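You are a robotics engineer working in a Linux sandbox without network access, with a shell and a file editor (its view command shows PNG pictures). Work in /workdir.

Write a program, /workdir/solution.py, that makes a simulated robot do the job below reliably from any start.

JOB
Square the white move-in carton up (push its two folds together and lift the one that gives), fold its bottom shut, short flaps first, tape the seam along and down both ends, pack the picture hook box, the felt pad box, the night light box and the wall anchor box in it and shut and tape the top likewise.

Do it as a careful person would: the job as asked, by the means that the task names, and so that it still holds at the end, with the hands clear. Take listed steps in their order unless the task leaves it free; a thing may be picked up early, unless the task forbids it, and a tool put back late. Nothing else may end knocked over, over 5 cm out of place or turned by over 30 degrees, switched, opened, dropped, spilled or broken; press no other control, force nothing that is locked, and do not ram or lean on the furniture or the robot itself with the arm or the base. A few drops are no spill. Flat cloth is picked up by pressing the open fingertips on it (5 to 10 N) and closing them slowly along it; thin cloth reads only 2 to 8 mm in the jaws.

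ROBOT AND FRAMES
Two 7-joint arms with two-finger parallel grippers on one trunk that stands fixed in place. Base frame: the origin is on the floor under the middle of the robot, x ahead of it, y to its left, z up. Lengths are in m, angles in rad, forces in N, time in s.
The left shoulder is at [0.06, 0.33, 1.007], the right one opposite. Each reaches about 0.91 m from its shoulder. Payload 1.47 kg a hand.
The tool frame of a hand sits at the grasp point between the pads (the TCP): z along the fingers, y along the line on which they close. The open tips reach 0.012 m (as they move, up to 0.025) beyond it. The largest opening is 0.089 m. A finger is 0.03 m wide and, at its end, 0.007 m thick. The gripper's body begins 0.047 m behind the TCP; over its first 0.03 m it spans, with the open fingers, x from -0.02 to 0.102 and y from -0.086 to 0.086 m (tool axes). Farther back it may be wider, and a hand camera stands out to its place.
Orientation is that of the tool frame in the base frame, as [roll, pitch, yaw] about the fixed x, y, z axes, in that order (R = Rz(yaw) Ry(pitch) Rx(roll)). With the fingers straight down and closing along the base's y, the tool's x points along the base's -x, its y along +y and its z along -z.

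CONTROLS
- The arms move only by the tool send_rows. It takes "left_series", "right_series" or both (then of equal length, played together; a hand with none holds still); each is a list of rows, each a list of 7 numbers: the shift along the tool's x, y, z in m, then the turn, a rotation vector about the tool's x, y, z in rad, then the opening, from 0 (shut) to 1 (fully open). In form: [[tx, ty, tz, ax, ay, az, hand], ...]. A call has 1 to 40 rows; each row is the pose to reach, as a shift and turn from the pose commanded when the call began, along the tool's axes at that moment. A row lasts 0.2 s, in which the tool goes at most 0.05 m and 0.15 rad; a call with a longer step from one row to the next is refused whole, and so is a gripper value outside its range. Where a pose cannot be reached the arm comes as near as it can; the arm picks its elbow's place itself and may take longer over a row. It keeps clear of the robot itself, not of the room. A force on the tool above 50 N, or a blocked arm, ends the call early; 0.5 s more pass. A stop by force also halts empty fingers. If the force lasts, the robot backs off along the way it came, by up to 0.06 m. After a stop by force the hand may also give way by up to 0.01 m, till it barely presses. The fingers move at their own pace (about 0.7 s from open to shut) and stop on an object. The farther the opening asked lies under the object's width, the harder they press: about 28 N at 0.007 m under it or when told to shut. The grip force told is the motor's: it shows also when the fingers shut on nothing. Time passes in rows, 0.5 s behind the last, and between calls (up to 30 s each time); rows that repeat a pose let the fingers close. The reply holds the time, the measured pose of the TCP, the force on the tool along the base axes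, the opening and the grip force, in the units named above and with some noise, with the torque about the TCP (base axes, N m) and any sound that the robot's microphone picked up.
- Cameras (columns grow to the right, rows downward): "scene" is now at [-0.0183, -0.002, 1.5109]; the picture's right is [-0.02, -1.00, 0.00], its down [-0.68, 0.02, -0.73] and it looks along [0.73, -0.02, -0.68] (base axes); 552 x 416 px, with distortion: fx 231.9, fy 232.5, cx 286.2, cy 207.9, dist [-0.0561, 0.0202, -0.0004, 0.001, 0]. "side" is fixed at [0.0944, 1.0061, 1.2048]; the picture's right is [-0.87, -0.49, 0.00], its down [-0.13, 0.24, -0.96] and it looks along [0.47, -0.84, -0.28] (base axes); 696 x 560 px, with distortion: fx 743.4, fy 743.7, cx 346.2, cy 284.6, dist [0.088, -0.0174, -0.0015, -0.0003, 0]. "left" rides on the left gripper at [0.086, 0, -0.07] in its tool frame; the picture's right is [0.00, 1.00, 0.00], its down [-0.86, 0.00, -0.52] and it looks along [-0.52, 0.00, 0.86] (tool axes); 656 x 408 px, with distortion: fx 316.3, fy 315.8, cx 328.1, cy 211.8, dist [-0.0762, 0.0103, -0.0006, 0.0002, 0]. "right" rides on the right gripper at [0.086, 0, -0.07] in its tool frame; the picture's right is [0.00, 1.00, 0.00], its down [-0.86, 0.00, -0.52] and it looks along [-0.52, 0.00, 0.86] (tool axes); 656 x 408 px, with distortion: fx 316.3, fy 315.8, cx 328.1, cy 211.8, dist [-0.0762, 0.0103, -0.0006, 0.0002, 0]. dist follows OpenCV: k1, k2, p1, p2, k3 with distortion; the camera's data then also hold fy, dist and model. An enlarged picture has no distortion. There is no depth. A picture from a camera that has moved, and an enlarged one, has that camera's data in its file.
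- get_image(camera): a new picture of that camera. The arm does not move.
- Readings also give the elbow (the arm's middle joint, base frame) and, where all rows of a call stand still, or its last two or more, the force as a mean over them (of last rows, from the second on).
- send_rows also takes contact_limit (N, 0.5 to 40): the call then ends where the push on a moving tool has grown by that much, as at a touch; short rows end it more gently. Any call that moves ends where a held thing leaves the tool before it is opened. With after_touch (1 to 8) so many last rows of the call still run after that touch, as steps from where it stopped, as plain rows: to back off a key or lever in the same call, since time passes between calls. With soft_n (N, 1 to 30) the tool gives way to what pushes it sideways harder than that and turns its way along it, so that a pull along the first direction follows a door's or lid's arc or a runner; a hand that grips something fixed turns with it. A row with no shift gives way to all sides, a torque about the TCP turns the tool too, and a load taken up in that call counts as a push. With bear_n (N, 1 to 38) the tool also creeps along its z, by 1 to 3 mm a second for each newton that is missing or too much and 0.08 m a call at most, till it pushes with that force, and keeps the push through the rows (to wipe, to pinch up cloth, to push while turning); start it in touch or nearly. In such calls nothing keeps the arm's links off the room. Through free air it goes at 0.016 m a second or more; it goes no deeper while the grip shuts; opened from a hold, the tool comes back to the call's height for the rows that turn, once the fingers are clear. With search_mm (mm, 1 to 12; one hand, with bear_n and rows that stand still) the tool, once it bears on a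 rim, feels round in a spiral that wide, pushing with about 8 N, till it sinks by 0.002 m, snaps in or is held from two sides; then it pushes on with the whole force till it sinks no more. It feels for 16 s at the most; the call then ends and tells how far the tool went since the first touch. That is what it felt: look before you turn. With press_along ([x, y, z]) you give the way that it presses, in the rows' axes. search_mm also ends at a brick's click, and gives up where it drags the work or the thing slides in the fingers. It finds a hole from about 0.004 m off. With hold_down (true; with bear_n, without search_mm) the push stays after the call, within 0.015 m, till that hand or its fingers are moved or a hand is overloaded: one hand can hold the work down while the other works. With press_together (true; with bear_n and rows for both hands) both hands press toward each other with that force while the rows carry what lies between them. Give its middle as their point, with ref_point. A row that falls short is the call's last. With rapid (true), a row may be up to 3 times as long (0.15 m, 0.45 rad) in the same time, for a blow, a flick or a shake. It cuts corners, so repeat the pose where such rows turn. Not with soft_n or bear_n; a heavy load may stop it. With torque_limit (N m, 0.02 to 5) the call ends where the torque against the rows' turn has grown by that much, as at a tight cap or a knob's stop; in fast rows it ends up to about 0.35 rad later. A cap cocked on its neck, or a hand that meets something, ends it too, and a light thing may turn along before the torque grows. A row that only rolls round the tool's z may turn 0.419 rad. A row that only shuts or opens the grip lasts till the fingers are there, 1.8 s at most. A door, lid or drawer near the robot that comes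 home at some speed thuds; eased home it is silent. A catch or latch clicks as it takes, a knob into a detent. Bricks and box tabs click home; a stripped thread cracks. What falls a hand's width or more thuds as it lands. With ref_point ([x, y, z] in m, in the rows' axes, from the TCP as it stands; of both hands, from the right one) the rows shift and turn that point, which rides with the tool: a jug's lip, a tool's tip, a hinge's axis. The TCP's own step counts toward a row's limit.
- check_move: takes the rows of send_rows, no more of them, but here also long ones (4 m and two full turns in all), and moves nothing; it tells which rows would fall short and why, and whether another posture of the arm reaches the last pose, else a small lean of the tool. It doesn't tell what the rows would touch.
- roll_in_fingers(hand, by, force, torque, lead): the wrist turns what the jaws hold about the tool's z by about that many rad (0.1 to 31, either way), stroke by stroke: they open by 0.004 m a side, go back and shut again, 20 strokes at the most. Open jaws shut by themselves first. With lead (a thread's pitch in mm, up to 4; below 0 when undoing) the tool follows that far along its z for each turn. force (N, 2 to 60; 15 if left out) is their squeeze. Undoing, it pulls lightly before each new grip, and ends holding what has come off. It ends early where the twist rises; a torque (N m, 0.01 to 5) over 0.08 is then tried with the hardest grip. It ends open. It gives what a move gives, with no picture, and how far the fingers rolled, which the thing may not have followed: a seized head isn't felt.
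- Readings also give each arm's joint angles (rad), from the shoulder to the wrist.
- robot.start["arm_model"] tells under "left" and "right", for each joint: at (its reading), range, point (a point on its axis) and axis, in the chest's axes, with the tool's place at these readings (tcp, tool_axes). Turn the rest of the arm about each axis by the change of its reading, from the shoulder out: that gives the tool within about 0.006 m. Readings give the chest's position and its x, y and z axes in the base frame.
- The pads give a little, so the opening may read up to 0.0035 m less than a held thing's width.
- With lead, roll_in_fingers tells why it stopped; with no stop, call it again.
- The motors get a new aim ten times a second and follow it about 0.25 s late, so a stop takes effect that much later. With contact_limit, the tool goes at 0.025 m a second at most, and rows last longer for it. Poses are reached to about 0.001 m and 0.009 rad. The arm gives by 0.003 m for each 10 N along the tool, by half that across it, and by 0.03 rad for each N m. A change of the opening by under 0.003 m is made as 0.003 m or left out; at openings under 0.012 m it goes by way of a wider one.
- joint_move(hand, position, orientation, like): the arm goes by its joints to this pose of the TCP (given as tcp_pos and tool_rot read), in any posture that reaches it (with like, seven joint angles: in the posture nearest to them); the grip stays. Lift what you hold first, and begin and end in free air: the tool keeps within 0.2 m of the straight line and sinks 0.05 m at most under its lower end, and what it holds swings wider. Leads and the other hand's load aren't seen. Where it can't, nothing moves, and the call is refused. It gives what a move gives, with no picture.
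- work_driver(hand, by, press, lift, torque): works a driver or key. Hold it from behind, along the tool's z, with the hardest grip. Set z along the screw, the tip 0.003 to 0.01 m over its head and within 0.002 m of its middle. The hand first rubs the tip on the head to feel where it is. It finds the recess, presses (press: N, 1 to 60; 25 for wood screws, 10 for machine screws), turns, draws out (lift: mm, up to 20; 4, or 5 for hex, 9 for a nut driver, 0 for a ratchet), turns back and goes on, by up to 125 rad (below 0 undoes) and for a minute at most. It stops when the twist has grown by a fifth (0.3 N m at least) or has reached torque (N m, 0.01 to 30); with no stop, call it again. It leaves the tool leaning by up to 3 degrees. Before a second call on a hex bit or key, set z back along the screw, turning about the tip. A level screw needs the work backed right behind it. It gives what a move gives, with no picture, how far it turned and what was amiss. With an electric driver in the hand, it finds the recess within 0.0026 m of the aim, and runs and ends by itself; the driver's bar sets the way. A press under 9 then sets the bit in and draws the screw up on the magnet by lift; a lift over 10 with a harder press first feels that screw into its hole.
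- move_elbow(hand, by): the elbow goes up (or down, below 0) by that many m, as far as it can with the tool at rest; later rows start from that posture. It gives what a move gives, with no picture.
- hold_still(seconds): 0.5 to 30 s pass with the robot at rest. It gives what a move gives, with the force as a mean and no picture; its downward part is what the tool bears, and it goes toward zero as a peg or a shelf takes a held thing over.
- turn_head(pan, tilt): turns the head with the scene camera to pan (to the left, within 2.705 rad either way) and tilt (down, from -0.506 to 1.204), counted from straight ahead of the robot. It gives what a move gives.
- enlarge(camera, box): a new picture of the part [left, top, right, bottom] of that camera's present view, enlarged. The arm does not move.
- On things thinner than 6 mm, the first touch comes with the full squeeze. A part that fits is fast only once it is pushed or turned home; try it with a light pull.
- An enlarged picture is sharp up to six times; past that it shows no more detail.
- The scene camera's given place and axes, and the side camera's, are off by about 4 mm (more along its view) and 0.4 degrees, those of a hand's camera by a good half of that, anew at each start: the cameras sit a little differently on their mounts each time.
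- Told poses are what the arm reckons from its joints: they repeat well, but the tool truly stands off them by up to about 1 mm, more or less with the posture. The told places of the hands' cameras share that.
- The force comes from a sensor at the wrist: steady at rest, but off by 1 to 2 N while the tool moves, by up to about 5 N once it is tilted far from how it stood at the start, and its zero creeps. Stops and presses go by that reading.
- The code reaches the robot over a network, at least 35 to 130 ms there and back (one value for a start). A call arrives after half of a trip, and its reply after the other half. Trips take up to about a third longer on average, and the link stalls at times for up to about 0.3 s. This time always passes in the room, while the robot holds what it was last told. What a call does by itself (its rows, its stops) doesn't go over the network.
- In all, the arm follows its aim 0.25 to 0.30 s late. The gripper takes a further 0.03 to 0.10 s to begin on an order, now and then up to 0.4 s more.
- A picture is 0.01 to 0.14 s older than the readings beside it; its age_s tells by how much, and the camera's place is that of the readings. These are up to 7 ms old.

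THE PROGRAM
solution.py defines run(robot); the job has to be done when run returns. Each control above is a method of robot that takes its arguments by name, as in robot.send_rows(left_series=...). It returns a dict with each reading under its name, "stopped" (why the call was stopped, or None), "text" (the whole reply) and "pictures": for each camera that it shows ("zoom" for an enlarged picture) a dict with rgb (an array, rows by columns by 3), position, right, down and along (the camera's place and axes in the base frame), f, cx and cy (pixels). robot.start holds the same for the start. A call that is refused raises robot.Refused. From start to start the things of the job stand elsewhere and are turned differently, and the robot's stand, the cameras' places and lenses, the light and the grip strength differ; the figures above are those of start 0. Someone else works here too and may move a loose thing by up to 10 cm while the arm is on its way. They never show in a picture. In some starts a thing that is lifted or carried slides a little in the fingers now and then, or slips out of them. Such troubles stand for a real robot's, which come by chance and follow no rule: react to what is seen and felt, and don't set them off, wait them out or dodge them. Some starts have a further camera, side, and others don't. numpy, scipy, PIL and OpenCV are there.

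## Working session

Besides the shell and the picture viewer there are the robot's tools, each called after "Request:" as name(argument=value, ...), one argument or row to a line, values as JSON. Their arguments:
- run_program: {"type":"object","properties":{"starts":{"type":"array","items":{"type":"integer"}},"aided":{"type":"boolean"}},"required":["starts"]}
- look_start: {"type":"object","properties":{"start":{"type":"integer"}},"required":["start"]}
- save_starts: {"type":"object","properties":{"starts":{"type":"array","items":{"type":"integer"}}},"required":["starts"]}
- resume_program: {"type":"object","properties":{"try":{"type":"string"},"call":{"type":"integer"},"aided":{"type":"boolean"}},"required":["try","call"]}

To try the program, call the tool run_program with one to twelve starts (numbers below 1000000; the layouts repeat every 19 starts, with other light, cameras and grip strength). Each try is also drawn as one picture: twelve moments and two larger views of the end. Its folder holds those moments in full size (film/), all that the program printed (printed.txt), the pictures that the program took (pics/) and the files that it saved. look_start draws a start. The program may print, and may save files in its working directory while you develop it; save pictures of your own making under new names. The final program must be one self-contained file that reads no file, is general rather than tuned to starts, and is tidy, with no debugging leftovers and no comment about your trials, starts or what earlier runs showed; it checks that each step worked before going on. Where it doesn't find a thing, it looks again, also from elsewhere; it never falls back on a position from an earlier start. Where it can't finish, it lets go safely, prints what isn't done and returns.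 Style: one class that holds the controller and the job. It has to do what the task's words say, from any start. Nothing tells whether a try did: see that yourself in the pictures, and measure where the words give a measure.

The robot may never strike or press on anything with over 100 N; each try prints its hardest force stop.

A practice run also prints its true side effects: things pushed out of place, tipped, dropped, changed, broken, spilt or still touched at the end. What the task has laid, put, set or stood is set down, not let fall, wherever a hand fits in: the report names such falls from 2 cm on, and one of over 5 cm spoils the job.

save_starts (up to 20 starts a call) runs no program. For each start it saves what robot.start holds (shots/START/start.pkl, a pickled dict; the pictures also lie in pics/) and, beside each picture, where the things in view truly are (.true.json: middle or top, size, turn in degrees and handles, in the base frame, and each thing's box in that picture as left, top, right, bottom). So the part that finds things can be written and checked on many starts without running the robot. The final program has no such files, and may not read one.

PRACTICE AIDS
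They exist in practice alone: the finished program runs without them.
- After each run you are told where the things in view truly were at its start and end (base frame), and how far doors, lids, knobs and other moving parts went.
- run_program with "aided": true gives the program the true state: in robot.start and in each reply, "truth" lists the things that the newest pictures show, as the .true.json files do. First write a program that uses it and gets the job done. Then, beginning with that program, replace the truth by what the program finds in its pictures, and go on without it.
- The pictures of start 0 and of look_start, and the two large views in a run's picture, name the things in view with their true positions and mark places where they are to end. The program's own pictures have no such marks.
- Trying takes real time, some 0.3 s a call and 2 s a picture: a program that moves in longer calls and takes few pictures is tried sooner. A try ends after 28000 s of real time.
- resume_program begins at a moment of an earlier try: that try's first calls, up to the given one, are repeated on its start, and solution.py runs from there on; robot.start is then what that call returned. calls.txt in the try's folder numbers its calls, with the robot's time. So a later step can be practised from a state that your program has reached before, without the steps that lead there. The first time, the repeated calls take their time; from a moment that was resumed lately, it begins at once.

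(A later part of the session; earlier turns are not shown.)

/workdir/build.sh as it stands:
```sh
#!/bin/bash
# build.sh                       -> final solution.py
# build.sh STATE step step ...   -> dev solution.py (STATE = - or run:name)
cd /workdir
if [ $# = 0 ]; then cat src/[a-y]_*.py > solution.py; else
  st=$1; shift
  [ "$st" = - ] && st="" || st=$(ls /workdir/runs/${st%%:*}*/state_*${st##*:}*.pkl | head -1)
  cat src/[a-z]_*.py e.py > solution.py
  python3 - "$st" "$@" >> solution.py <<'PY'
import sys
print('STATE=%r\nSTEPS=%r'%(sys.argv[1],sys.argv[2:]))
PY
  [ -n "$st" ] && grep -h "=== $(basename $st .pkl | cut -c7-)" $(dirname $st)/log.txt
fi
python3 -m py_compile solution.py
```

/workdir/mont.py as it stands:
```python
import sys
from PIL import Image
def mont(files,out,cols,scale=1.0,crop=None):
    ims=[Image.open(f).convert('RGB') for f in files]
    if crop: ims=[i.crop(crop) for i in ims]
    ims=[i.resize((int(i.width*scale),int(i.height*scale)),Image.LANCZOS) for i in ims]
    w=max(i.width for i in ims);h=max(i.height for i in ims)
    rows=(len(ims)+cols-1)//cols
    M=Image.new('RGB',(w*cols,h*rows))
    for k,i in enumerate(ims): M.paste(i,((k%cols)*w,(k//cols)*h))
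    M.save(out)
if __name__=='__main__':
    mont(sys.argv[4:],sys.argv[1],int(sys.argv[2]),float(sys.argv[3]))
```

Request:
run_program(
  starts=[196,201,202,205],
  aided=true,
)

```text
start 196: the program ran to its end; ended at 967 s after 464 calls; force stops 0; side effects: none; picture: runs/113_start196/film.png
truly, at the start (base frame, m): white move-in carton middle [0.666, -0.107, 0.742], turned -107.0 degrees; picture hook box middle [0.506, 0.244, 0.766], turned -17.0 degrees; white move-in carton inside top [0.624, -0.094, 0.818], turned -107.0 degrees; felt pad box middle [0.617, 0.21, 0.763], turned -17.0 degrees; night light box middle [0.536, 0.34, 0.768], turned -17.0 degrees; wall anchor box middle [0.647, 0.305, 0.765], turned -17.0 degrees; white move-in carton back bottom flap middle [0.537, -0.224, 0.751], turned to 0.0 degrees (shut 90.0, open 0.0); white move-in carton right bottom flap middle [0.531, -0.259, 0.744], turned to -0.0 degrees (shut 90.0, open 0.0); white move-in carton front bottom flap middle [0.581, -0.081, 0.742], turned to 0.0 degrees (shut 90.0, open 0.0); white move-in carton left bottom flap middle [0.595, -0.048, 0.748], turned to 0.0 degrees (shut 90.0, open 0.0); white move-in carton back wall middle [0.622, -0.25, 0.751], turned to 178.0 degrees (shut 90.0, open 0.0); white move-in carton left wall middle [0.677, -0.073, 0.748], turned to 2.0 degrees (shut 90.0, open 0.0); spares board middle [0.577, 0.275, 0.744], turned -17.0 degrees; white move-in carton back top flap middle [0.707, -0.276, 0.751], turned to 0.0 degrees (shut 90.0, open 0.0); white move-in carton front top flap middle [0.751, -0.133, 0.742], turned to 0.0 degrees (shut 90.0, open 0.0); white move-in carton left top flap middle [0.758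, -0.098, 0.748], turned to 0.0 degrees (shut 90.0, open 0.0)
truly, at the end (base frame, m): white move-in carton middle [0.61, -0.226, 0.854], turned 73.0 degrees; picture hook box middle [0.6, -0.165, 0.769], turned -107.0 degrees; white move-in carton inside top [0.591, -0.139, 0.85], turned 73.0 degrees; felt pad box middle [0.602, -0.169, 0.849], turned -107.0 degrees; night light box middle [0.634, -0.18, 0.772], turned -107.0 degrees; wall anchor box middle [0.645, -0.182, 0.816], turned -107.0 degrees; white move-in carton front top flap middle [0.67, -0.205, 0.852], turned to 90.2 degrees (shut 90.0, open 0.0); white move-in carton back wall middle [0.656, -0.079, 0.853], turned to 92.5 degrees (shut 90.0, open 0.0); white move-in carton right top flap middle [0.679, -0.162, 0.927], turned to 89.9 degrees (shut 90.0, open 0.0); white move-in carton back top flap middle [0.693, -0.131, 0.855], turned to 90.2 degrees (shut 90.0, open 0.0); white move-in carton right wall middle [0.635, -0.148, 0.965], turned to 87.5 degrees (shut 90.0, open 0.0); white move-in carton back bottom flap middle [0.597, -0.101, 0.855], turned to 90.0 degrees (shut 90.0, open 0.0); white move-in carton right bottom flap middle [0.59, -0.134, 0.927], turned to 89.7 degrees (shut 90.0, open 0.0); white move-in carton front bottom flap middle [0.573, -0.174, 0.852], turned to 90.0 degrees (shut 90.0, open 0.0); white move-in carton left top flap middle [0.677, -0.171, 0.78], turned to 89.9 degrees (shut 90.0, open 0.0); white move-in carton left bottom flap middle [0.587, -0.143, 0.78], turned to 89.7 degrees (shut 90.0, open 0.0)
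truly, parts that move: white move-in carton back bottom flap turns from 90 (shut) to 0 (open) degrees: 0 at the start, -1.5 to 90.4 on the way, 90 at the end; white move-in carton right bottom flap turns from 90 (shut) to 0 (open) degrees: -0 at the start, -0 to 151.9 on the way, 89.7 at the end; white move-in carton front bottom flap turns from 90 (shut) to 0 (open) degrees: 0 at the start, 0 to 90.4 on the way, 90 at the end; white move-in carton left bottom flap turns from 90 (shut) to 0 (open) degrees: 0 at the start, 0 to 156.3 on the way, 89.7 at the end; white move-in carton back wall turns from 90 (shut) to 0 (open) degrees: 178 at the start, 45 to 178 on the way, 92.5 at the end; white move-in carton left wall turns from 90 (shut) to 0 (open) degrees: 2 at the start, 2 to 135 on the way, 87.5 at the end; white move-in carton back top flap turns from 90 (shut) to 0 (open) degrees: 0 at the start, -58.8 to 90.8 on the way, 90.2 at the end; white move-in carton front top flap turns from 90 (shut) to 0 (open) degrees: 0 at the start, -108.7 to 90.3 on the way, 90.2 at the end

start 201: the program ran to its end; ended at 1023 s after 506 calls; force stops 0; side effects: none; picture: runs/113_start201/film.png
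truly, at the start (base frame, m): white move-in carton middle [0.59, -0.28, 0.742], turned -90.0 degrees; picture hook box middle [0.538, 0.032, 0.766], turned -79.0 degrees; white move-in carton inside top [0.545, -0.28, 0.818], turned -90.0 degrees; felt pad box middle [0.559, -0.082, 0.763], turned -79.0 degrees; night light box middle [0.636, 0.05, 0.768], turned -79.0 degrees; wall anchor box middle [0.657, -0.064, 0.765], turned -79.0 degrees; spares board middle [0.598, -0.016, 0.744], turned -79.0 degrees; white move-in carton front bottom flap middle [0.501, -0.28, 0.742], turned to 0.0 degrees (shut 90.0, open 0.0); white move-in carton left bottom flap middle [0.505, -0.245, 0.748], turned to 0.0 degrees (shut 90.0, open 0.0); white move-in carton back bottom flap middle [0.501, -0.43, 0.751], turned to 0.0 degrees (shut 90.0, open 0.0); white move-in carton right bottom flap middle [0.505, -0.465, 0.744], turned to -0.0 degrees (shut 90.0, open 0.0); white move-in carton left wall middle [0.59, -0.245, 0.748], turned to 2.0 degrees (shut 90.0, open 0.0); white move-in carton back wall middle [0.59, -0.43, 0.751], turned to 178.0 degrees (shut 90.0, open 0.0); white move-in carton right wall middle [0.59, -0.465, 0.744], turned to 2.0 degrees (shut 90.0, open 0.0); white move-in carton left top flap middle [0.675, -0.245, 0.748], turned to 0.0 degrees (shut 90.0, open 0.0); white move-in carton front top flap middle [0.679, -0.28, 0.742], turned to 0.0 degrees (shut 90.0, open 0.0)
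truly, at the end (base frame, m): white move-in carton middle [0.54, -0.358, 0.854], turned 76.0 degrees; picture hook box middle [0.526, -0.299, 0.769], turned -104.0 degrees; white move-in carton inside top [0.516, -0.272, 0.851], turned 76.0 degrees; felt pad box middle [0.529, -0.296, 0.849], turned -104.0 degrees; night light box middle [0.561, -0.307, 0.771], turned -104.0 degrees; wall anchor box middle [0.573, -0.307, 0.816], turned -104.0 degrees; white move-in carton front top flap middle [0.598, -0.333, 0.852], turned to 90.2 degrees (shut 90.0, open 0.0); white move-in carton back wall middle [0.578, -0.209, 0.853], turned to 91.9 degrees (shut 90.0, open 0.0); white move-in carton back top flap middle [0.617, -0.258, 0.855], turned to 90.2 degrees (shut 90.0, open 0.0); white move-in carton right top flap middle [0.605, -0.291, 0.927], turned to 89.9 degrees (shut 90.0, open 0.0); white move-in carton front bottom flap middle [0.5, -0.308, 0.852], turned to 90.0 degrees (shut 90.0, open 0.0); white move-in carton right wall middle [0.56, -0.28, 0.965], turned to 88.1 degrees (shut 90.0, open 0.0); white move-in carton back bottom flap middle [0.519, -0.233, 0.855], turned to 90.0 degrees (shut 90.0, open 0.0); white move-in carton left top flap middle [0.603, -0.298, 0.78], turned to 89.9 degrees (shut 90.0, open 0.0); white move-in carton right bottom flap middle [0.514, -0.268, 0.927], turned to 89.7 degrees (shut 90.0, open 0.0); white move-in carton left bottom flap middle [0.513, -0.275, 0.78], turned to 89.7 degrees (shut 90.0, open 0.0)
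truly, parts that move: white move-in carton front bottom flap turns from 90 (shut) to 0 (open) degrees: 0 at the start, -0.2 to 90.4 on the way, 90 at the end; white move-in carton left bottom flap turns from 90 (shut) to 0 (open) degrees: 0 at the start, 0 to 156.2 on the way, 89.7 at the end; white move-in carton back bottom flap turns from 90 (shut) to 0 (open) degrees: 0 at the start, -1.5 to 90.4 on the way, 90 at the end; white move-in carton right bottom flap turns from 90 (shut) to 0 (open) degrees: -0 at the start, -0 to 149.2 on the way, 89.7 at the end; white move-in carton left wall turns from 90 (shut) to 0 (open) degrees: 2 at the start, 2 to 135 on the way, 88.1 at the end; white move-in carton back wall turns from 90 (shut) to 0 (open) degrees: 178 at the start, 45 to 178 on the way, 91.9 at the end; white move-in carton right wall turns from 90 (shut) to 0 (open) degrees: 2 at the start, 2 to 135 on the way, 88.1 at the end; white move-in carton left top flap turns from 90 (shut) to 0 (open) degrees: 0 at the start, 0 to 104.8 on the way, 89.9 at the end

start 202: the program ran to its end; ended at 973 s after 485 calls; force stops 0; side effects: none; picture: runs/113_start202/film.png
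truly, at the start (base frame, m): white move-in carton middle [0.59, -0.28, 0.742], turned -90.0 degrees; picture hook box middle [0.62, 0.228, 0.766], turned -90.0 degrees; white move-in carton inside top [0.545, -0.28, 0.818], turned -90.0 degrees; felt pad box middle [0.62, 0.112, 0.763], turned -90.0 degrees; night light box middle [0.72, 0.228, 0.768], turned -90.0 degrees; wall anchor box middle [0.72, 0.112, 0.765], turned -90.0 degrees; white move-in carton left bottom flap middle [0.505, -0.245, 0.748], turned to 0.0 degrees (shut 90.0, open 0.0); white move-in carton front bottom flap middle [0.501, -0.28, 0.742], turned to 0.0 degrees (shut 90.0, open 0.0); white move-in carton left wall middle [0.59, -0.245, 0.748], turned to 2.0 degrees (shut 90.0, open 0.0); white move-in carton back bottom flap middle [0.501, -0.43, 0.751], turned to 0.0 degrees (shut 90.0, open 0.0); white move-in carton left top flap middle [0.675, -0.245, 0.748], turned to 0.0 degrees (shut 90.0, open 0.0); white move-in carton right bottom flap middle [0.505, -0.465, 0.744], turned to -0.0 degrees (shut 90.0, open 0.0); white move-in carton back wall middle [0.59, -0.43, 0.751], turned to 178.0 degrees (shut 90.0, open 0.0); white move-in carton front top flap middle [0.679, -0.28, 0.742], turned to 0.0 degrees (shut 90.0, open 0.0); white move-in carton back top flap middle [0.679, -0.43, 0.751], turned to 0.0 degrees (shut 90.0, open 0.0)
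truly, at the end (base frame, m): white move-in carton middle [0.576, -0.193, 0.854], turned 62.0 degrees; picture hook box middle [0.575, -0.134, 0.769], turned -118.0 degrees; white move-in carton inside top [0.572, -0.104, 0.851], turned 62.0 degrees; felt pad box middle [0.571, -0.127, 0.842], turned -118.0 degrees; night light box middle [0.607, -0.15, 0.771], turned -118.0 degrees; wall anchor box middle [0.597, -0.144, 0.824], turned -118.0 degrees; white move-in carton front top flap middle [0.638, -0.183, 0.852], turned to 90.2 degrees (shut 90.0, open 0.0); white move-in carton back wall middle [0.648, -0.057, 0.853], turned to 92.2 degrees (shut 90.0, open 0.0); white move-in carton right top flap middle [0.655, -0.143, 0.927], turned to 89.9 degrees (shut 90.0, open 0.0); white move-in carton right wall middle [0.614, -0.121, 0.965], turned to 87.8 degrees (shut 90.0, open 0.0); white move-in carton back top flap middle [0.675, -0.115, 0.855], turned to 90.2 degrees (shut 90.0, open 0.0); white move-in carton back bottom flap middle [0.585, -0.067, 0.855], turned to 90.0 degrees (shut 90.0, open 0.0); white move-in carton right bottom flap middle [0.572, -0.099, 0.927], turned to 89.7 degrees (shut 90.0, open 0.0); white move-in carton front bottom flap middle [0.549, -0.135, 0.852], turned to 90.0 degrees (shut 90.0, open 0.0); white move-in carton left top flap middle [0.651, -0.151, 0.78], turned to 89.9 degrees (shut 90.0, open 0.0); white move-in carton left bottom flap middle [0.568, -0.107, 0.78], turned to 89.7 degrees (shut 90.0, open 0.0)
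truly, parts that move: white move-in carton left bottom flap turns from 90 (shut) to 0 (open) degrees: 0 at the start, 0 to 152.2 on the way, 89.7 at the end; white move-in carton front bottom flap turns from 90 (shut) to 0 (open) degrees: 0 at the start, -0.5 to 90.4 on the way, 90 at the end; white move-in carton left wall turns from 90 (shut) to 0 (open) degrees: 2 at the start, 2 to 135 on the way, 87.8 at the end; white move-in carton back bottom flap turns from 90 (shut) to 0 (open) degrees: 0 at the start, -1.5 to 90.4 on the way, 90 at the end; white move-in carton left top flap turns from 90 (shut) to 0 (open) degrees: 0 at the start, 0 to 104.8 on the way, 89.9 at the end; white move-in carton right bottom flap turns from 90 (shut) to 0 (open) degrees: -0 at the start, -0 to 152.4 on the way, 89.7 at the end; white move-in carton back wall turns from 90 (shut) to 0 (open) degrees: 178 at the start, 45 to 178 on the way, 92.2 at the end; white move-in carton front top flap turns from 90 (shut) to 0 (open) degrees: 0 at the start, -107.4 to 90.3 on the way, 90.2 at the end

start 205: the program ran to its end; ended at 996 s after 498 calls; force stops 0; side effects: none; picture: runs/113_start205/film.png
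truly, at the start (base frame, m): white move-in carton middle [0.709, -0.347, 0.742], turned 90.0 degrees; picture hook box middle [0.682, 0.032, 0.766], turned 79.0 degrees; white move-in carton inside top [0.754, -0.347, 0.818], turned 90.0 degrees; felt pad box middle [0.704, 0.145, 0.763], turned 79.0 degrees; night light box middle [0.584, 0.05, 0.768], turned 79.0 degrees; wall anchor box middle [0.606, 0.164, 0.765], turned 79.0 degrees; white move-in carton back top flap middle [0.62, -0.197, 0.751], turned to 0.0 degrees (shut 90.0, open 0.0); white move-in carton front top flap middle [0.62, -0.347, 0.742], turned to 0.0 degrees (shut 90.0, open 0.0); white move-in carton left top flap middle [0.624, -0.382, 0.748], turned to 0.0 degrees (shut 90.0, open 0.0); white move-in carton right top flap middle [0.624, -0.162, 0.744], turned to -0.0 degrees (shut 90.0, open 0.0); white move-in carton back wall middle [0.709, -0.197, 0.751], turned to 178.0 degrees (shut 90.0, open 0.0); white move-in carton left wall middle [0.709, -0.382, 0.748], turned to 2.0 degrees (shut 90.0, open 0.0); white move-in carton right wall middle [0.709, -0.162, 0.744], turned to 2.0 degrees (shut 90.0, open 0.0)
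truly, at the end (base frame, m): white move-in carton middle [0.644, -0.095, 0.853], turned -102.0 degrees; picture hook box middle [0.596, -0.185, 0.769], turned 78.0 degrees; white move-in carton inside top [0.584, -0.161, 0.856], turned -102.0 degrees; felt pad box middle [0.589, -0.185, 0.85], turned 78.0 degrees; night light box middle [0.631, -0.196, 0.771], turned 78.0 degrees; wall anchor box middle [0.622, -0.189, 0.829], turned 78.0 degrees; white move-in carton back top flap middle [0.669, -0.219, 0.852], turned to 90.2 degrees (shut 90.0, open 0.0); white move-in carton back wall middle [0.611, -0.245, 0.854], turned to 92.1 degrees (shut 90.0, open 0.0); white move-in carton front top flap middle [0.685, -0.143, 0.855], turned to 90.2 degrees (shut 90.0, open 0.0); white move-in carton left top flap middle [0.674, -0.176, 0.927], turned to 89.9 degrees (shut 90.0, open 0.0); white move-in carton right top flap middle [0.673, -0.184, 0.78], turned to 89.9 degrees (shut 90.0, open 0.0); white move-in carton back bottom flap middle [0.57, -0.197, 0.852], turned to 90.0 degrees (shut 90.0, open 0.0); white move-in carton front bottom flap middle [0.586, -0.122, 0.855], turned to 90.0 degrees (shut 90.0, open 0.0); white move-in carton left wall middle [0.628, -0.166, 0.965], turned to 87.9 degrees (shut 90.0, open 0.0); white move-in carton left bottom flap middle [0.583, -0.157, 0.927], turned to 89.7 degrees (shut 90.0, open 0.0); white move-in carton right wall middle [0.627, -0.174, 0.742], turned to 87.9 degrees (shut 90.0, open 0.0)
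truly, parts that move: white move-in carton back top flap turns from 90 (shut) to 0 (open) degrees: 0 at the start, -108.9 to 90.3 on the way, 90.2 at the end; white move-in carton front top flap turns from 90 (shut) to 0 (open) degrees: 0 at the start, -59.3 to 90.8 on the way, 90.2 at the end; white move-in carton left top flap turns from 90 (shut) to 0 (open) degrees: 0 at the start, 0 to 112.6 on the way, 89.9 at the end; white move-in carton right top flap turns from 90 (shut) to 0 (open) degrees: -0 at the start, -0 to 104.7 on the way, 89.9 at the end; white move-in carton back wall turns from 90 (shut) to 0 (open) degrees: 178 at the start, 45 to 178 on the way, 92.1 at the end; white move-in carton left wall turns from 90 (shut) to 0 (open) degrees: 2 at the start, 2 to 135 on the way, 87.9 at the end; white move-in carton right wall turns from 90 (shut) to 0 (open) degrees: 2 at the start, 2 to 135 on the way, 87.9 at the end; white move-in carton back bottom flap turns from 90 (shut) to 0 (open) degrees: 0 at the start, -0.2 to 90.4 on the way, 90 at the end
```

```bash
cd /workdir; ./build.sh; cmp solution.py v/final_110.py && echo same; for d in runs/113_start*; do echo $d; tail -n 8 $d/log.txt; done; cat e.py | head -80
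```

```text
same
runs/113_start196
  found 0 (0.7100,-0.1766,-17.4) lw=87 ERR 73,-156,89.6
459 L0.648,0.009,1.042 F-0.1,0.0,0.3 R0.660,-0.302,1.043 F0.1,-0.2,0.0 QR-0.4,-0.0,0.5,2.2,1.0,0.2,0.9 | 
460 L0.650,0.008,1.038 F0.0,0.2,0.0 R0.660,-0.302,1.033 F0.0,0.4,-0.2 QR-0.4,0.0,0.5,2.2,1.0,0.2,0.8 | 
  fit 154 (0.7100,-0.1766,-17.4) -> (0.7093,-0.1762,-17.4) seen 0.77 0.2s
462 L0.668,-0.008,0.969 F-0.1,-0.1,-0.4 R0.660,-0.297,0.961 F0.0,0.0,-0.4 QR-0.2,0.2,0.3,2.1,2.7,0.2,-1.0 | 
463 L0.691,-0.021,0.940 F-0.1,0.0,0.0 R0.661,-0.294,0.910 F0.0,-0.1,-0.2 left hand out of reach, approached as far as the arm can: row 2 (row 2: the arm is stretched; short by 0.03 m and 0.0 rad) QR-0.2,0.2,0.3,2.1,2.8,0.3,-1.1 | 
File "solution.py", line 2094, in behind File "solution.py", line 1175, in roll File "solution.py", line 1165, in play File "solution.py", line 626, in move <run_path>.OutOfReach: left hand out of reach, approached as far as the arm can: row 2 (row 2: the arm is stretched; short by 0.03 m and 0.0 rad)
=== fail call 463 t=967 carton (0.7100,-0.1766,-17.4) L0.3,1.2,0.5,0.4,0.0,1.5,1.7 R-0.2,0.2,0.3,2.1,2.8,0.3,-1.1
runs/113_start201
  found 0 (0.6289,-0.3000,-14.8) lw=88 ERR 75,-147,89.2
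501 L0.605,-0.089,1.045 F-0.2,-0.1,-0.1 R0.574,-0.438,1.044 F-0.3,0.0,0.2 | 
502 L0.601,-0.116,1.039 F0.0,0.2,-0.2 R0.585,-0.426,1.031 F-0.5,0.0,0.2 | 
  fit 158 (0.6289,-0.3000,-14.8) -> (0.6292,-0.2997,-14.8) seen 0.78 0.2s
504 L0.616,-0.135,0.968 F-0.3,0.0,0.0 R0.584,-0.421,0.959 F-0.2,0.1,0.1 QR-0.7,-0.1,0.4,2.4,2.0,0.5,-0.5 | 
505 L0.638,-0.156,0.918 F-0.1,-0.1,0.0 R0.586,-0.417,0.892 F-0.2,0.2,-0.1 left hand out of reach, approached as far as the arm can: row 2 (row 2: the arm is stretched; short by 0.02 m and 0.0 rad) QR-0.7,0.1,0.4,2.4,2.2,0.6,-0.8 | 
File "solution.py", line 2094, in behind File "solution.py", line 1175, in roll File "solution.py", line 1165, in play File "solution.py", line 626, in move <run_path>.OutOfReach: left hand out of reach, approached as far as the arm can: row 2 (row 2: the arm is stretched; short by 0.02 m and 0.0 rad)
=== fail call 505 t=1023 carton (0.6289,-0.3000,-14.8) L0.5,1.3,0.4,0.3,0.1,1.4,1.9 R-0.7,0.1,0.4,2.4,2.2,0.6,-0.8
runs/113_start202
  found 0 (0.6865,-0.1517,-25.7) lw=87 ERR 85,-153,-87.7
480 L0.633,0.029,1.042 F-0.3,-0.2,0.2 R0.621,-0.268,1.043 F-0.5,0.0,0.1 QR-0.5,-0.1,0.7,2.3,0.8,0.0,1.2 | 
481 L0.636,0.027,1.038 F0.4,-0.2,0.3 R0.621,-0.268,1.033 F-0.4,-0.3,-0.2 QR-0.5,-0.1,0.7,2.3,0.9,0.0,1.2 | 
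  fit 183 (0.6865,-0.1517,-25.7) -> (0.6858,-0.1517,-25.7) seen 0.69 0.2s
483 L0.657,0.012,0.968 F-0.1,-0.3,0.5 R0.622,-0.263,0.959 F-1.0,0.0,-0.3 QR0.7,0.2,-0.6,2.6,0.0,-0.7,1.9 | 
484 L0.678,-0.002,0.942 F0.0,-0.3,0.0 R0.623,-0.261,0.909 F-0.5,-0.1,-0.1 left hand out of reach, approached as far as the arm can: row 2 (row 2: the arm is stretched; short by 0.034 m and 0.0 rad) QR0.6,0.4,-0.5,2.5,-0.0,-0.8,2.0 | 
File "solution.py", line 2094, in behind File "solution.py", line 1175, in roll File "solution.py", line 1165, in play File "solution.py", line 626, in move <run_path>.OutOfReach: left hand out of reach, approached as far as the arm can: row 2 (row 2: the arm is stretched; short by 0.034 m and 0.0 rad)
=== fail call 484 t=973 carton (0.6865,-0.1517,-25.7) L0.3,1.2,0.3,0.4,0.2,1.6,1.5 R0.6,0.4,-0.5,2.5,-0.0,-0.8,2.0
runs/113_start205
  found 0 (0.7074,-0.1797,-7.9) lw=87 ERR -67,-5,-85.9
493 L0.667,0.017,1.044 F-0.4,-0.3,-0.2 R0.663,-0.331,1.045 F-0.1,0.0,0.3 | 
494 L0.667,-0.011,1.038 F-0.1,0.0,-0.1 R0.680,-0.312,1.032 F0.0,0.1,0.1 QR-0.7,0.1,0.7,2.1,1.0,0.3,0.6 | 
  fit 155 (0.7074,-0.1797,-7.9) -> (0.7071,-0.1793,-7.9) seen 0.79 0.2s
496 L0.685,-0.026,0.968 F-0.1,-0.2,-0.1 R0.679,-0.306,0.960 F-0.2,-0.2,0.1 QR-0.7,0.3,0.7,2.1,2.2,0.3,-0.7 | 
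497 L0.711,-0.045,0.900 F-0.1,-0.6,0.0 R0.680,-0.302,0.859 F0.0,-0.2,0.2 left hand out of reach, approached as far as the arm can: row 3 (row 3: the arm is stretched; short by 0.037 m and 0.0 rad) QR-0.5,0.5,0.6,2.1,2.5,0.4,-1.1 | 
File "solution.py", line 2094, in behind File "solution.py", line 1175, in roll File "solution.py", line 1165, in play File "solution.py", line 626, in move <run_path>.OutOfReach: left hand out of reach, approached as far as the arm can: row 3 (row 3: the arm is stretched; short by 0.037 m and 0.0 rad)
=== fail call 497 t=996 carton (0.7074,-0.1797,-7.9) L0.3,1.2,0.3,0.4,0.2,1.4,1.8 R-0.5,0.5,0.6,2.1,2.5,0.4,-1.1
def stepwise(j):
    """dev: cut the wall strokes of lay_tape into 4 mm calls"""
    go=j.go
    def slow(hand,*poses,speed=FAST,turn=0.12):
        d=poses[0].at-j.aim[hand].at
        if speed==0.006 and len(poses)==1 and abs(d[2])>0.03 and np.hypot(*d[:2])<0.005:
            a=j.aim[hand]
            for s in np.linspace(0,1,int(abs(d[2])/0.004)+1)[1:]:
                go(hand,poses[0]._replace(at=a.at+d*s),speed=speed); g=joined(j.pose('right'),inverse(j.gun_hold)); log('  note depth %.1f'%(1000*(j.middle+HEIGHT/2+CARD/2-(g.at+g.axes@ROLLER)[2])))
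        else: go(hand,*poses,speed=speed,turn=turn)
    j.go=slow
def shots(j):
    j.park('right'); j.look_around(); t=j.T['red tape gun']; c=np.array(t['centre']); log('  note gun',t); j.snap(c,0.22)
    j.travel({'right':within_reach('right',Pose(c+[-0.07,0,0.19],leaning(-AHEAD,20,AHEAD),0.06))},1.03); j.picture('get_image',camera='right'); j.park('right')
def lifts(j,n):
    j.carton=Place(0.63,-0.15,-14); j.middle=UPRIGHT
    for k in range(n):
        try:
            j.take_gun(); t0=j.reply['clock']; j.carton=Place(0.6,-0.3,-14)
            w=sum(j.gun_way(j.gun,0.145,0.055),[])
            j.go('right',*w,speed=0.025,turn=0.09); j.check_hold()
            for _ in range(3): j.nudge('right',0.002*UP)
            log('  note lift',k,'t=%.1f'%(j.reply['clock']-t0))
            j.put_gun_back()
        except Trouble as t:
            log('!!',t,k,'t=%.1f'%(j.reply['clock']-t0),j.held); j.snap(j.pose('right').at,0.3); j.withdraw(); j.look_around(); g=j.T['red tape gun']; log('  note gun',g['centre'],g.get('yaw'),g.get('tilt'))
            if g.get('tilt',0)>20 or abs(g.get('yaw',0))>60: shots(j); return
def boxlifts(j,n):
    j.carton=Place(0.3,-0.5,0)
    for k in range(n):
        box=BOXES[k%4]
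        try:
            j.carton=Place(0.62,-0.4,0); hand,turn,pitch=j.take_box(box); t0=j.reply['clock']; up=j.aim[hand]; grip=joined(lying_pose(j.lastbox,BOARD),j.box_hold(box,turn,pitch))._replace(gap=None)
            for _ in range(2):
                j.travel({hand:j.packing(Place(0.6,-0.1,-14),box,0.2,15)},0.99); j.wait(2); j.travel({hand:up},0.99)
            j.go(hand,shifted(grip,0.04*UP)); log('  note lift',k,'t=%.1f'%(j.reply['clock']-t0)); j.set_down(hand,grip); j.nudge(hand,0.1*UP); j.park(hand,height=0.98)
        except Trouble as t:
            log('!!',t,k,'t=%.1f'%(j.reply['clock']-t0),j.held); j.withdraw(); j.look_around(); g=j.T[box.name]; log('  note box',g); j.snap(g['centre'],0.12)
def halfway(j,slide):
    j.take_gun(); low,high=j.gun_way(j.gun_home,-0.17,0.05,72,slide)
    j.go('right',*low[:3],speed=EASY,turn=0.07); j.held['right']=None; j.grip('right',0.06); j.nudge('right',0.12*UP); j.park('right'); j.look_around()
    log('  note home',P(j.gun_home)); j.attempt(j.fetch_gun); log('  note after',P(j.find_gun()),'home',P(j.gun_home))
def gun_truth(j,tag):
    j.look_around(); g=j.cur.get('red tape gun'); c=j.cur.get('C',{})
    log('  note',tag,g and (g['centre'],g.get('yaw'),g.get('tilt'),g['handles'][0]),'carton',c.get('centre'),c.get('yaw'))
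def drops(j,*cases):
    for back,share in cases:
        j.take_gun()
        low,high=j.gun_way(j.gun_home,-0.17,j.middle+HEIGHT/2-TAPE_ENDS[j.middle]-TABLE,72,0.4) if back else j.gun_way(j.gun,0.144,0.055)
        k=int(share); j.go('right',*low,*high[:(k+3 if back else k)],speed=0.025,turn=0.09); j.held['right']=None
        rest=(high[:k+3][::-1][1:]+low[::-1])[:4] if back else high[k:]+[high[-1]]
        try: j.go('right',rest[0],rest[min(1,len(rest)-1)]._replace(gap=0.034),speed=0.025,turn=0.09)
        except Trouble as t: log('  note',t)
        j.wait(2); j.withdraw(); gun_truth(j,'DROPPED %s'%((back,share),)); j.snap((0.68,-0.38,0.78),0.36); j.save('drop%d'%j.n)
        j.attempt(j.fetch_gun); gun_truth(j,'FETCHED')
def ajar(j,*tops):
    """dev: break off the lift at these angles in turn, then let square_up finish"""
    tops=list(tops); move=j.move; lift=j.lift_fold
    def cut(paths,*a,**k):
        n=[len(p) for p in paths.values()]
        if tops and n==[18,18]:
            top=tops.pop(0); keep=int((np.linspace(j.a0,103,18)<=top).sum())
            move({h:p[:max(keep,1)] for h,p in paths.items()},*a,**k)
            if top>103: j.wait(top-103)
            raise Trouble('dev break at %d'%top)
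        return move(paths,*a,**k)
    def lift_fold(flat,start):
        j.a0=max(start,35); log('  note LIFT from',start,P(flat)); return lift(flat,start)
    j.move=cut; j.lift_fold=lift_fold
    j.attempt(j.square_up)
def behind(j):
    """dev: roll the finished carton over to see its far wall"""
    spot=j.carton
    def upright(): j.find_carton(UPRIGHT,SHUT); return j.carton._replace(yaw=j.carton.yaw-90)
    def endwise(): j.find_shape({0:ENDWISE}); return j.carton._replace(yaw=j.carton.yaw-90)
    for find,heights in ((upright,(UPRIGHT,0.9,ON_END)),(endwise,(ON_END,0.878,UPRIGHT))):
        j.roll(find,spot._replace(yaw=spot.yaw-90),WIDTH,heights,(60,-30)); j.carton=spot
        j.park(*HANDS); j.snap(point(spot,z=heights[2]+0.03),0.22)
```

```bash
cd /workdir; python3 mont.py v/a.png 4 0.6 $(for d in runs/113_start*; do ls $d/pics/*zoom.png | tail -1; done); ls runs/113_start196 runs/113_start196/pics | tail -30; cat build.sh; ls *.sh *.py; sed -n 1140,1200p solution.py
```

```text
431_right.json
431_right.png
432_zoom.json
432_zoom.png
435_right.json
435_right.png
437_right.json
437_right.png
461_right.json
461_right.png
488_zoom.json
488_zoom.png
489_zoom.json
489_zoom.png
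490_zoom.json
490_zoom.png
491_zoom.json
491_zoom.png
494_zoom.json
494_zoom.png
506_zoom.json
506_zoom.png
507_zoom.json
507_zoom.png
508_zoom.json
508_zoom.png
511_zoom.json
511_zoom.png
514_zoom.json
514_zoom.png
#!/bin/bash
# build.sh                       -> final solution.py
# build.sh STATE step step ...   -> dev solution.py (STATE = - or run:name)
cd /workdir
if [ $# = 0 ]; then cat src/[a-y]_*.py > solution.py; else
  st=$1; shift
  [ "$st" = - ] && st="" || st=$(ls /workdir/runs/${st%%:*}*/state_*${st##*:}*.pkl | head -1)
  cat src/[a-z]_*.py e.py > solution.py
  python3 - "$st" "$@" >> solution.py <<'PY'
import sys
print('STATE=%r\nSTEPS=%r'%(sys.argv[1],sys.argv[2:]))
PY
  [ -n "$st" ] && grep -h "=== $(basename $st .pkl | cut -c7-)" $(dirname $st)/log.txt
fi
python3 -m py_compile solution.py
a.sh
build.sh
caltest.py
caltest2.py
caltest3.py
caltest4.py
caltest5.py
caltest_lib.py
cam.py
clear.py
depthtest.py
dp.py
dry.py
e.py
ed.py
exp1.py
folds.py
g.py
g1.py
g2.py
gt.py
gunrest.py
ih.py
jumps.py
kin.py
l.sh
lib.py
lib0.py
m.sh
mont.py
p.sh
p1.py
p2.py
plan.py
plate.py
roll2.py
rolls.py
sliptest.py
sliptest2.py
solution.py
summ.py
t.py
tabs.py
tmp_edit.py
wy.py
        self.wait(12)
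        self.go(lifter, *arc[::-1], shifted(self.lifting(flat, 88, -0.01), 0.04 * UP), speed=EASY)
        self.nudge(lifter, 0.06 * UP + 0.12 * way, FAST)

    # Turning it over

    @staticmethod
    def lying(flat, angle=90):
        """The middle of the squared carton, with its yaw from left to right."""
        return Place(*point(flat, (cos(angle) - 1) * WIDTH / 2)[:2], wrap(flat.yaw + 90, 180) - 90)

    @staticmethod
    def clamp(place, span, z, pitch, squeeze=0.0):
        """The hands on two opposite walls: the left is a pivot, the right's two fingers do the turning."""
        way = heading(place.yaw)
        wrist = UP * cos(pitch) - heading(place.yaw + 90) * sin(pitch)
        pivot, turner = leaning(-way, 28, -way), frame(-way * sin(26) - wrist * cos(26), way)
        middle, half = point(place, z=z), (span + 2 * CARD) / 2 - squeeze
        return {"left": tips_at(middle - way * half + 0.012 * pivot[:, 0], pivot),
                "right": tips_at(middle + way * half + 0.012 * turner[:, 0], turner, 0.06)}

    def roll(self, find, end, span, heights, pitches):
        """Clamp the carton between the hands, lift it, give it a quarter turn and set it down."""
        def play(steps, speed):
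            poses = [self.clamp(place, span, z, pitch, squeeze) for place, z, pitch, squeeze in steps]
            self.move({hand: [pose[hand] for pose in poses] for hand in HANDS}, speed)

        def clamped():
            return min(abs(self.force(hand) @ heading(start.yaw)) for hand in HANDS) > 4.0

        (low, high, rest), (first, last) = heights, pitches
        start = self.hover(lambda place: self.clamp(place, span, low + 0.17, np.clip(first, 0, 45), -0.035),
                           low + 0.19, find)
        astride = self.clamp(start, span, low + 0.1, first, -0.03)
        self.move({hand: [within_reach(hand, astride[hand])] for hand in HANDS})
        play([(start, low, first, -0.025)], FAST)
        self.tare(*HANDS)
        play([(start, low, first, 0.008)], 0.006)
        if not clamped():
            raise Trouble("the carton is not between the hands")
        play([(start, high, first, 0.008)] + [(between(start, end, share), high, first + (last - first) * share, 0.008)
                                              for share in np.linspace(0, 1, 10)[1:]], 0.02)
        if not clamped():
            raise Trouble("the carton has left the hands")
        play([(end, rest + 0.01, last, 0.008)], EASY)
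        play([(end, rest, last, 0.008), (end, rest, last, -0.004), (end, rest, last, -0.025)], SLOW)
        above = self.clamp(end, span, rest + 0.17, np.clip(last, 0, 45), -0.04)
        self.move({hand: [shifted(self.aim[hand], 0.03 * UP), within_reach(hand, above[hand])] for hand in HANDS})

    def taping_needs(self, place, middle):
        """The poses of the taping that stretch and fold the arms the most."""
        top = middle + HEIGHT / 2
        beside = shifted(self.taping(place, 0.144, TABLE + 0.055, 0), 0.11 * heading(place.yaw - 90))
        return [("left", self.holding_strip(place, top)), ("left", self.holding_seam(place, top)), ("right", beside),
                ("right", self.taping(place, 0.138, top - 0.05, 0)),
                ("right", self.taping(place, -0.135, top, NEAR_LEAN))]

    def work_spot(self, middle):
        """Where both hands can shut and tape the carton whose walls have their middle at this height.

        The best place for the taping alone, close to that, is noted as well.
```

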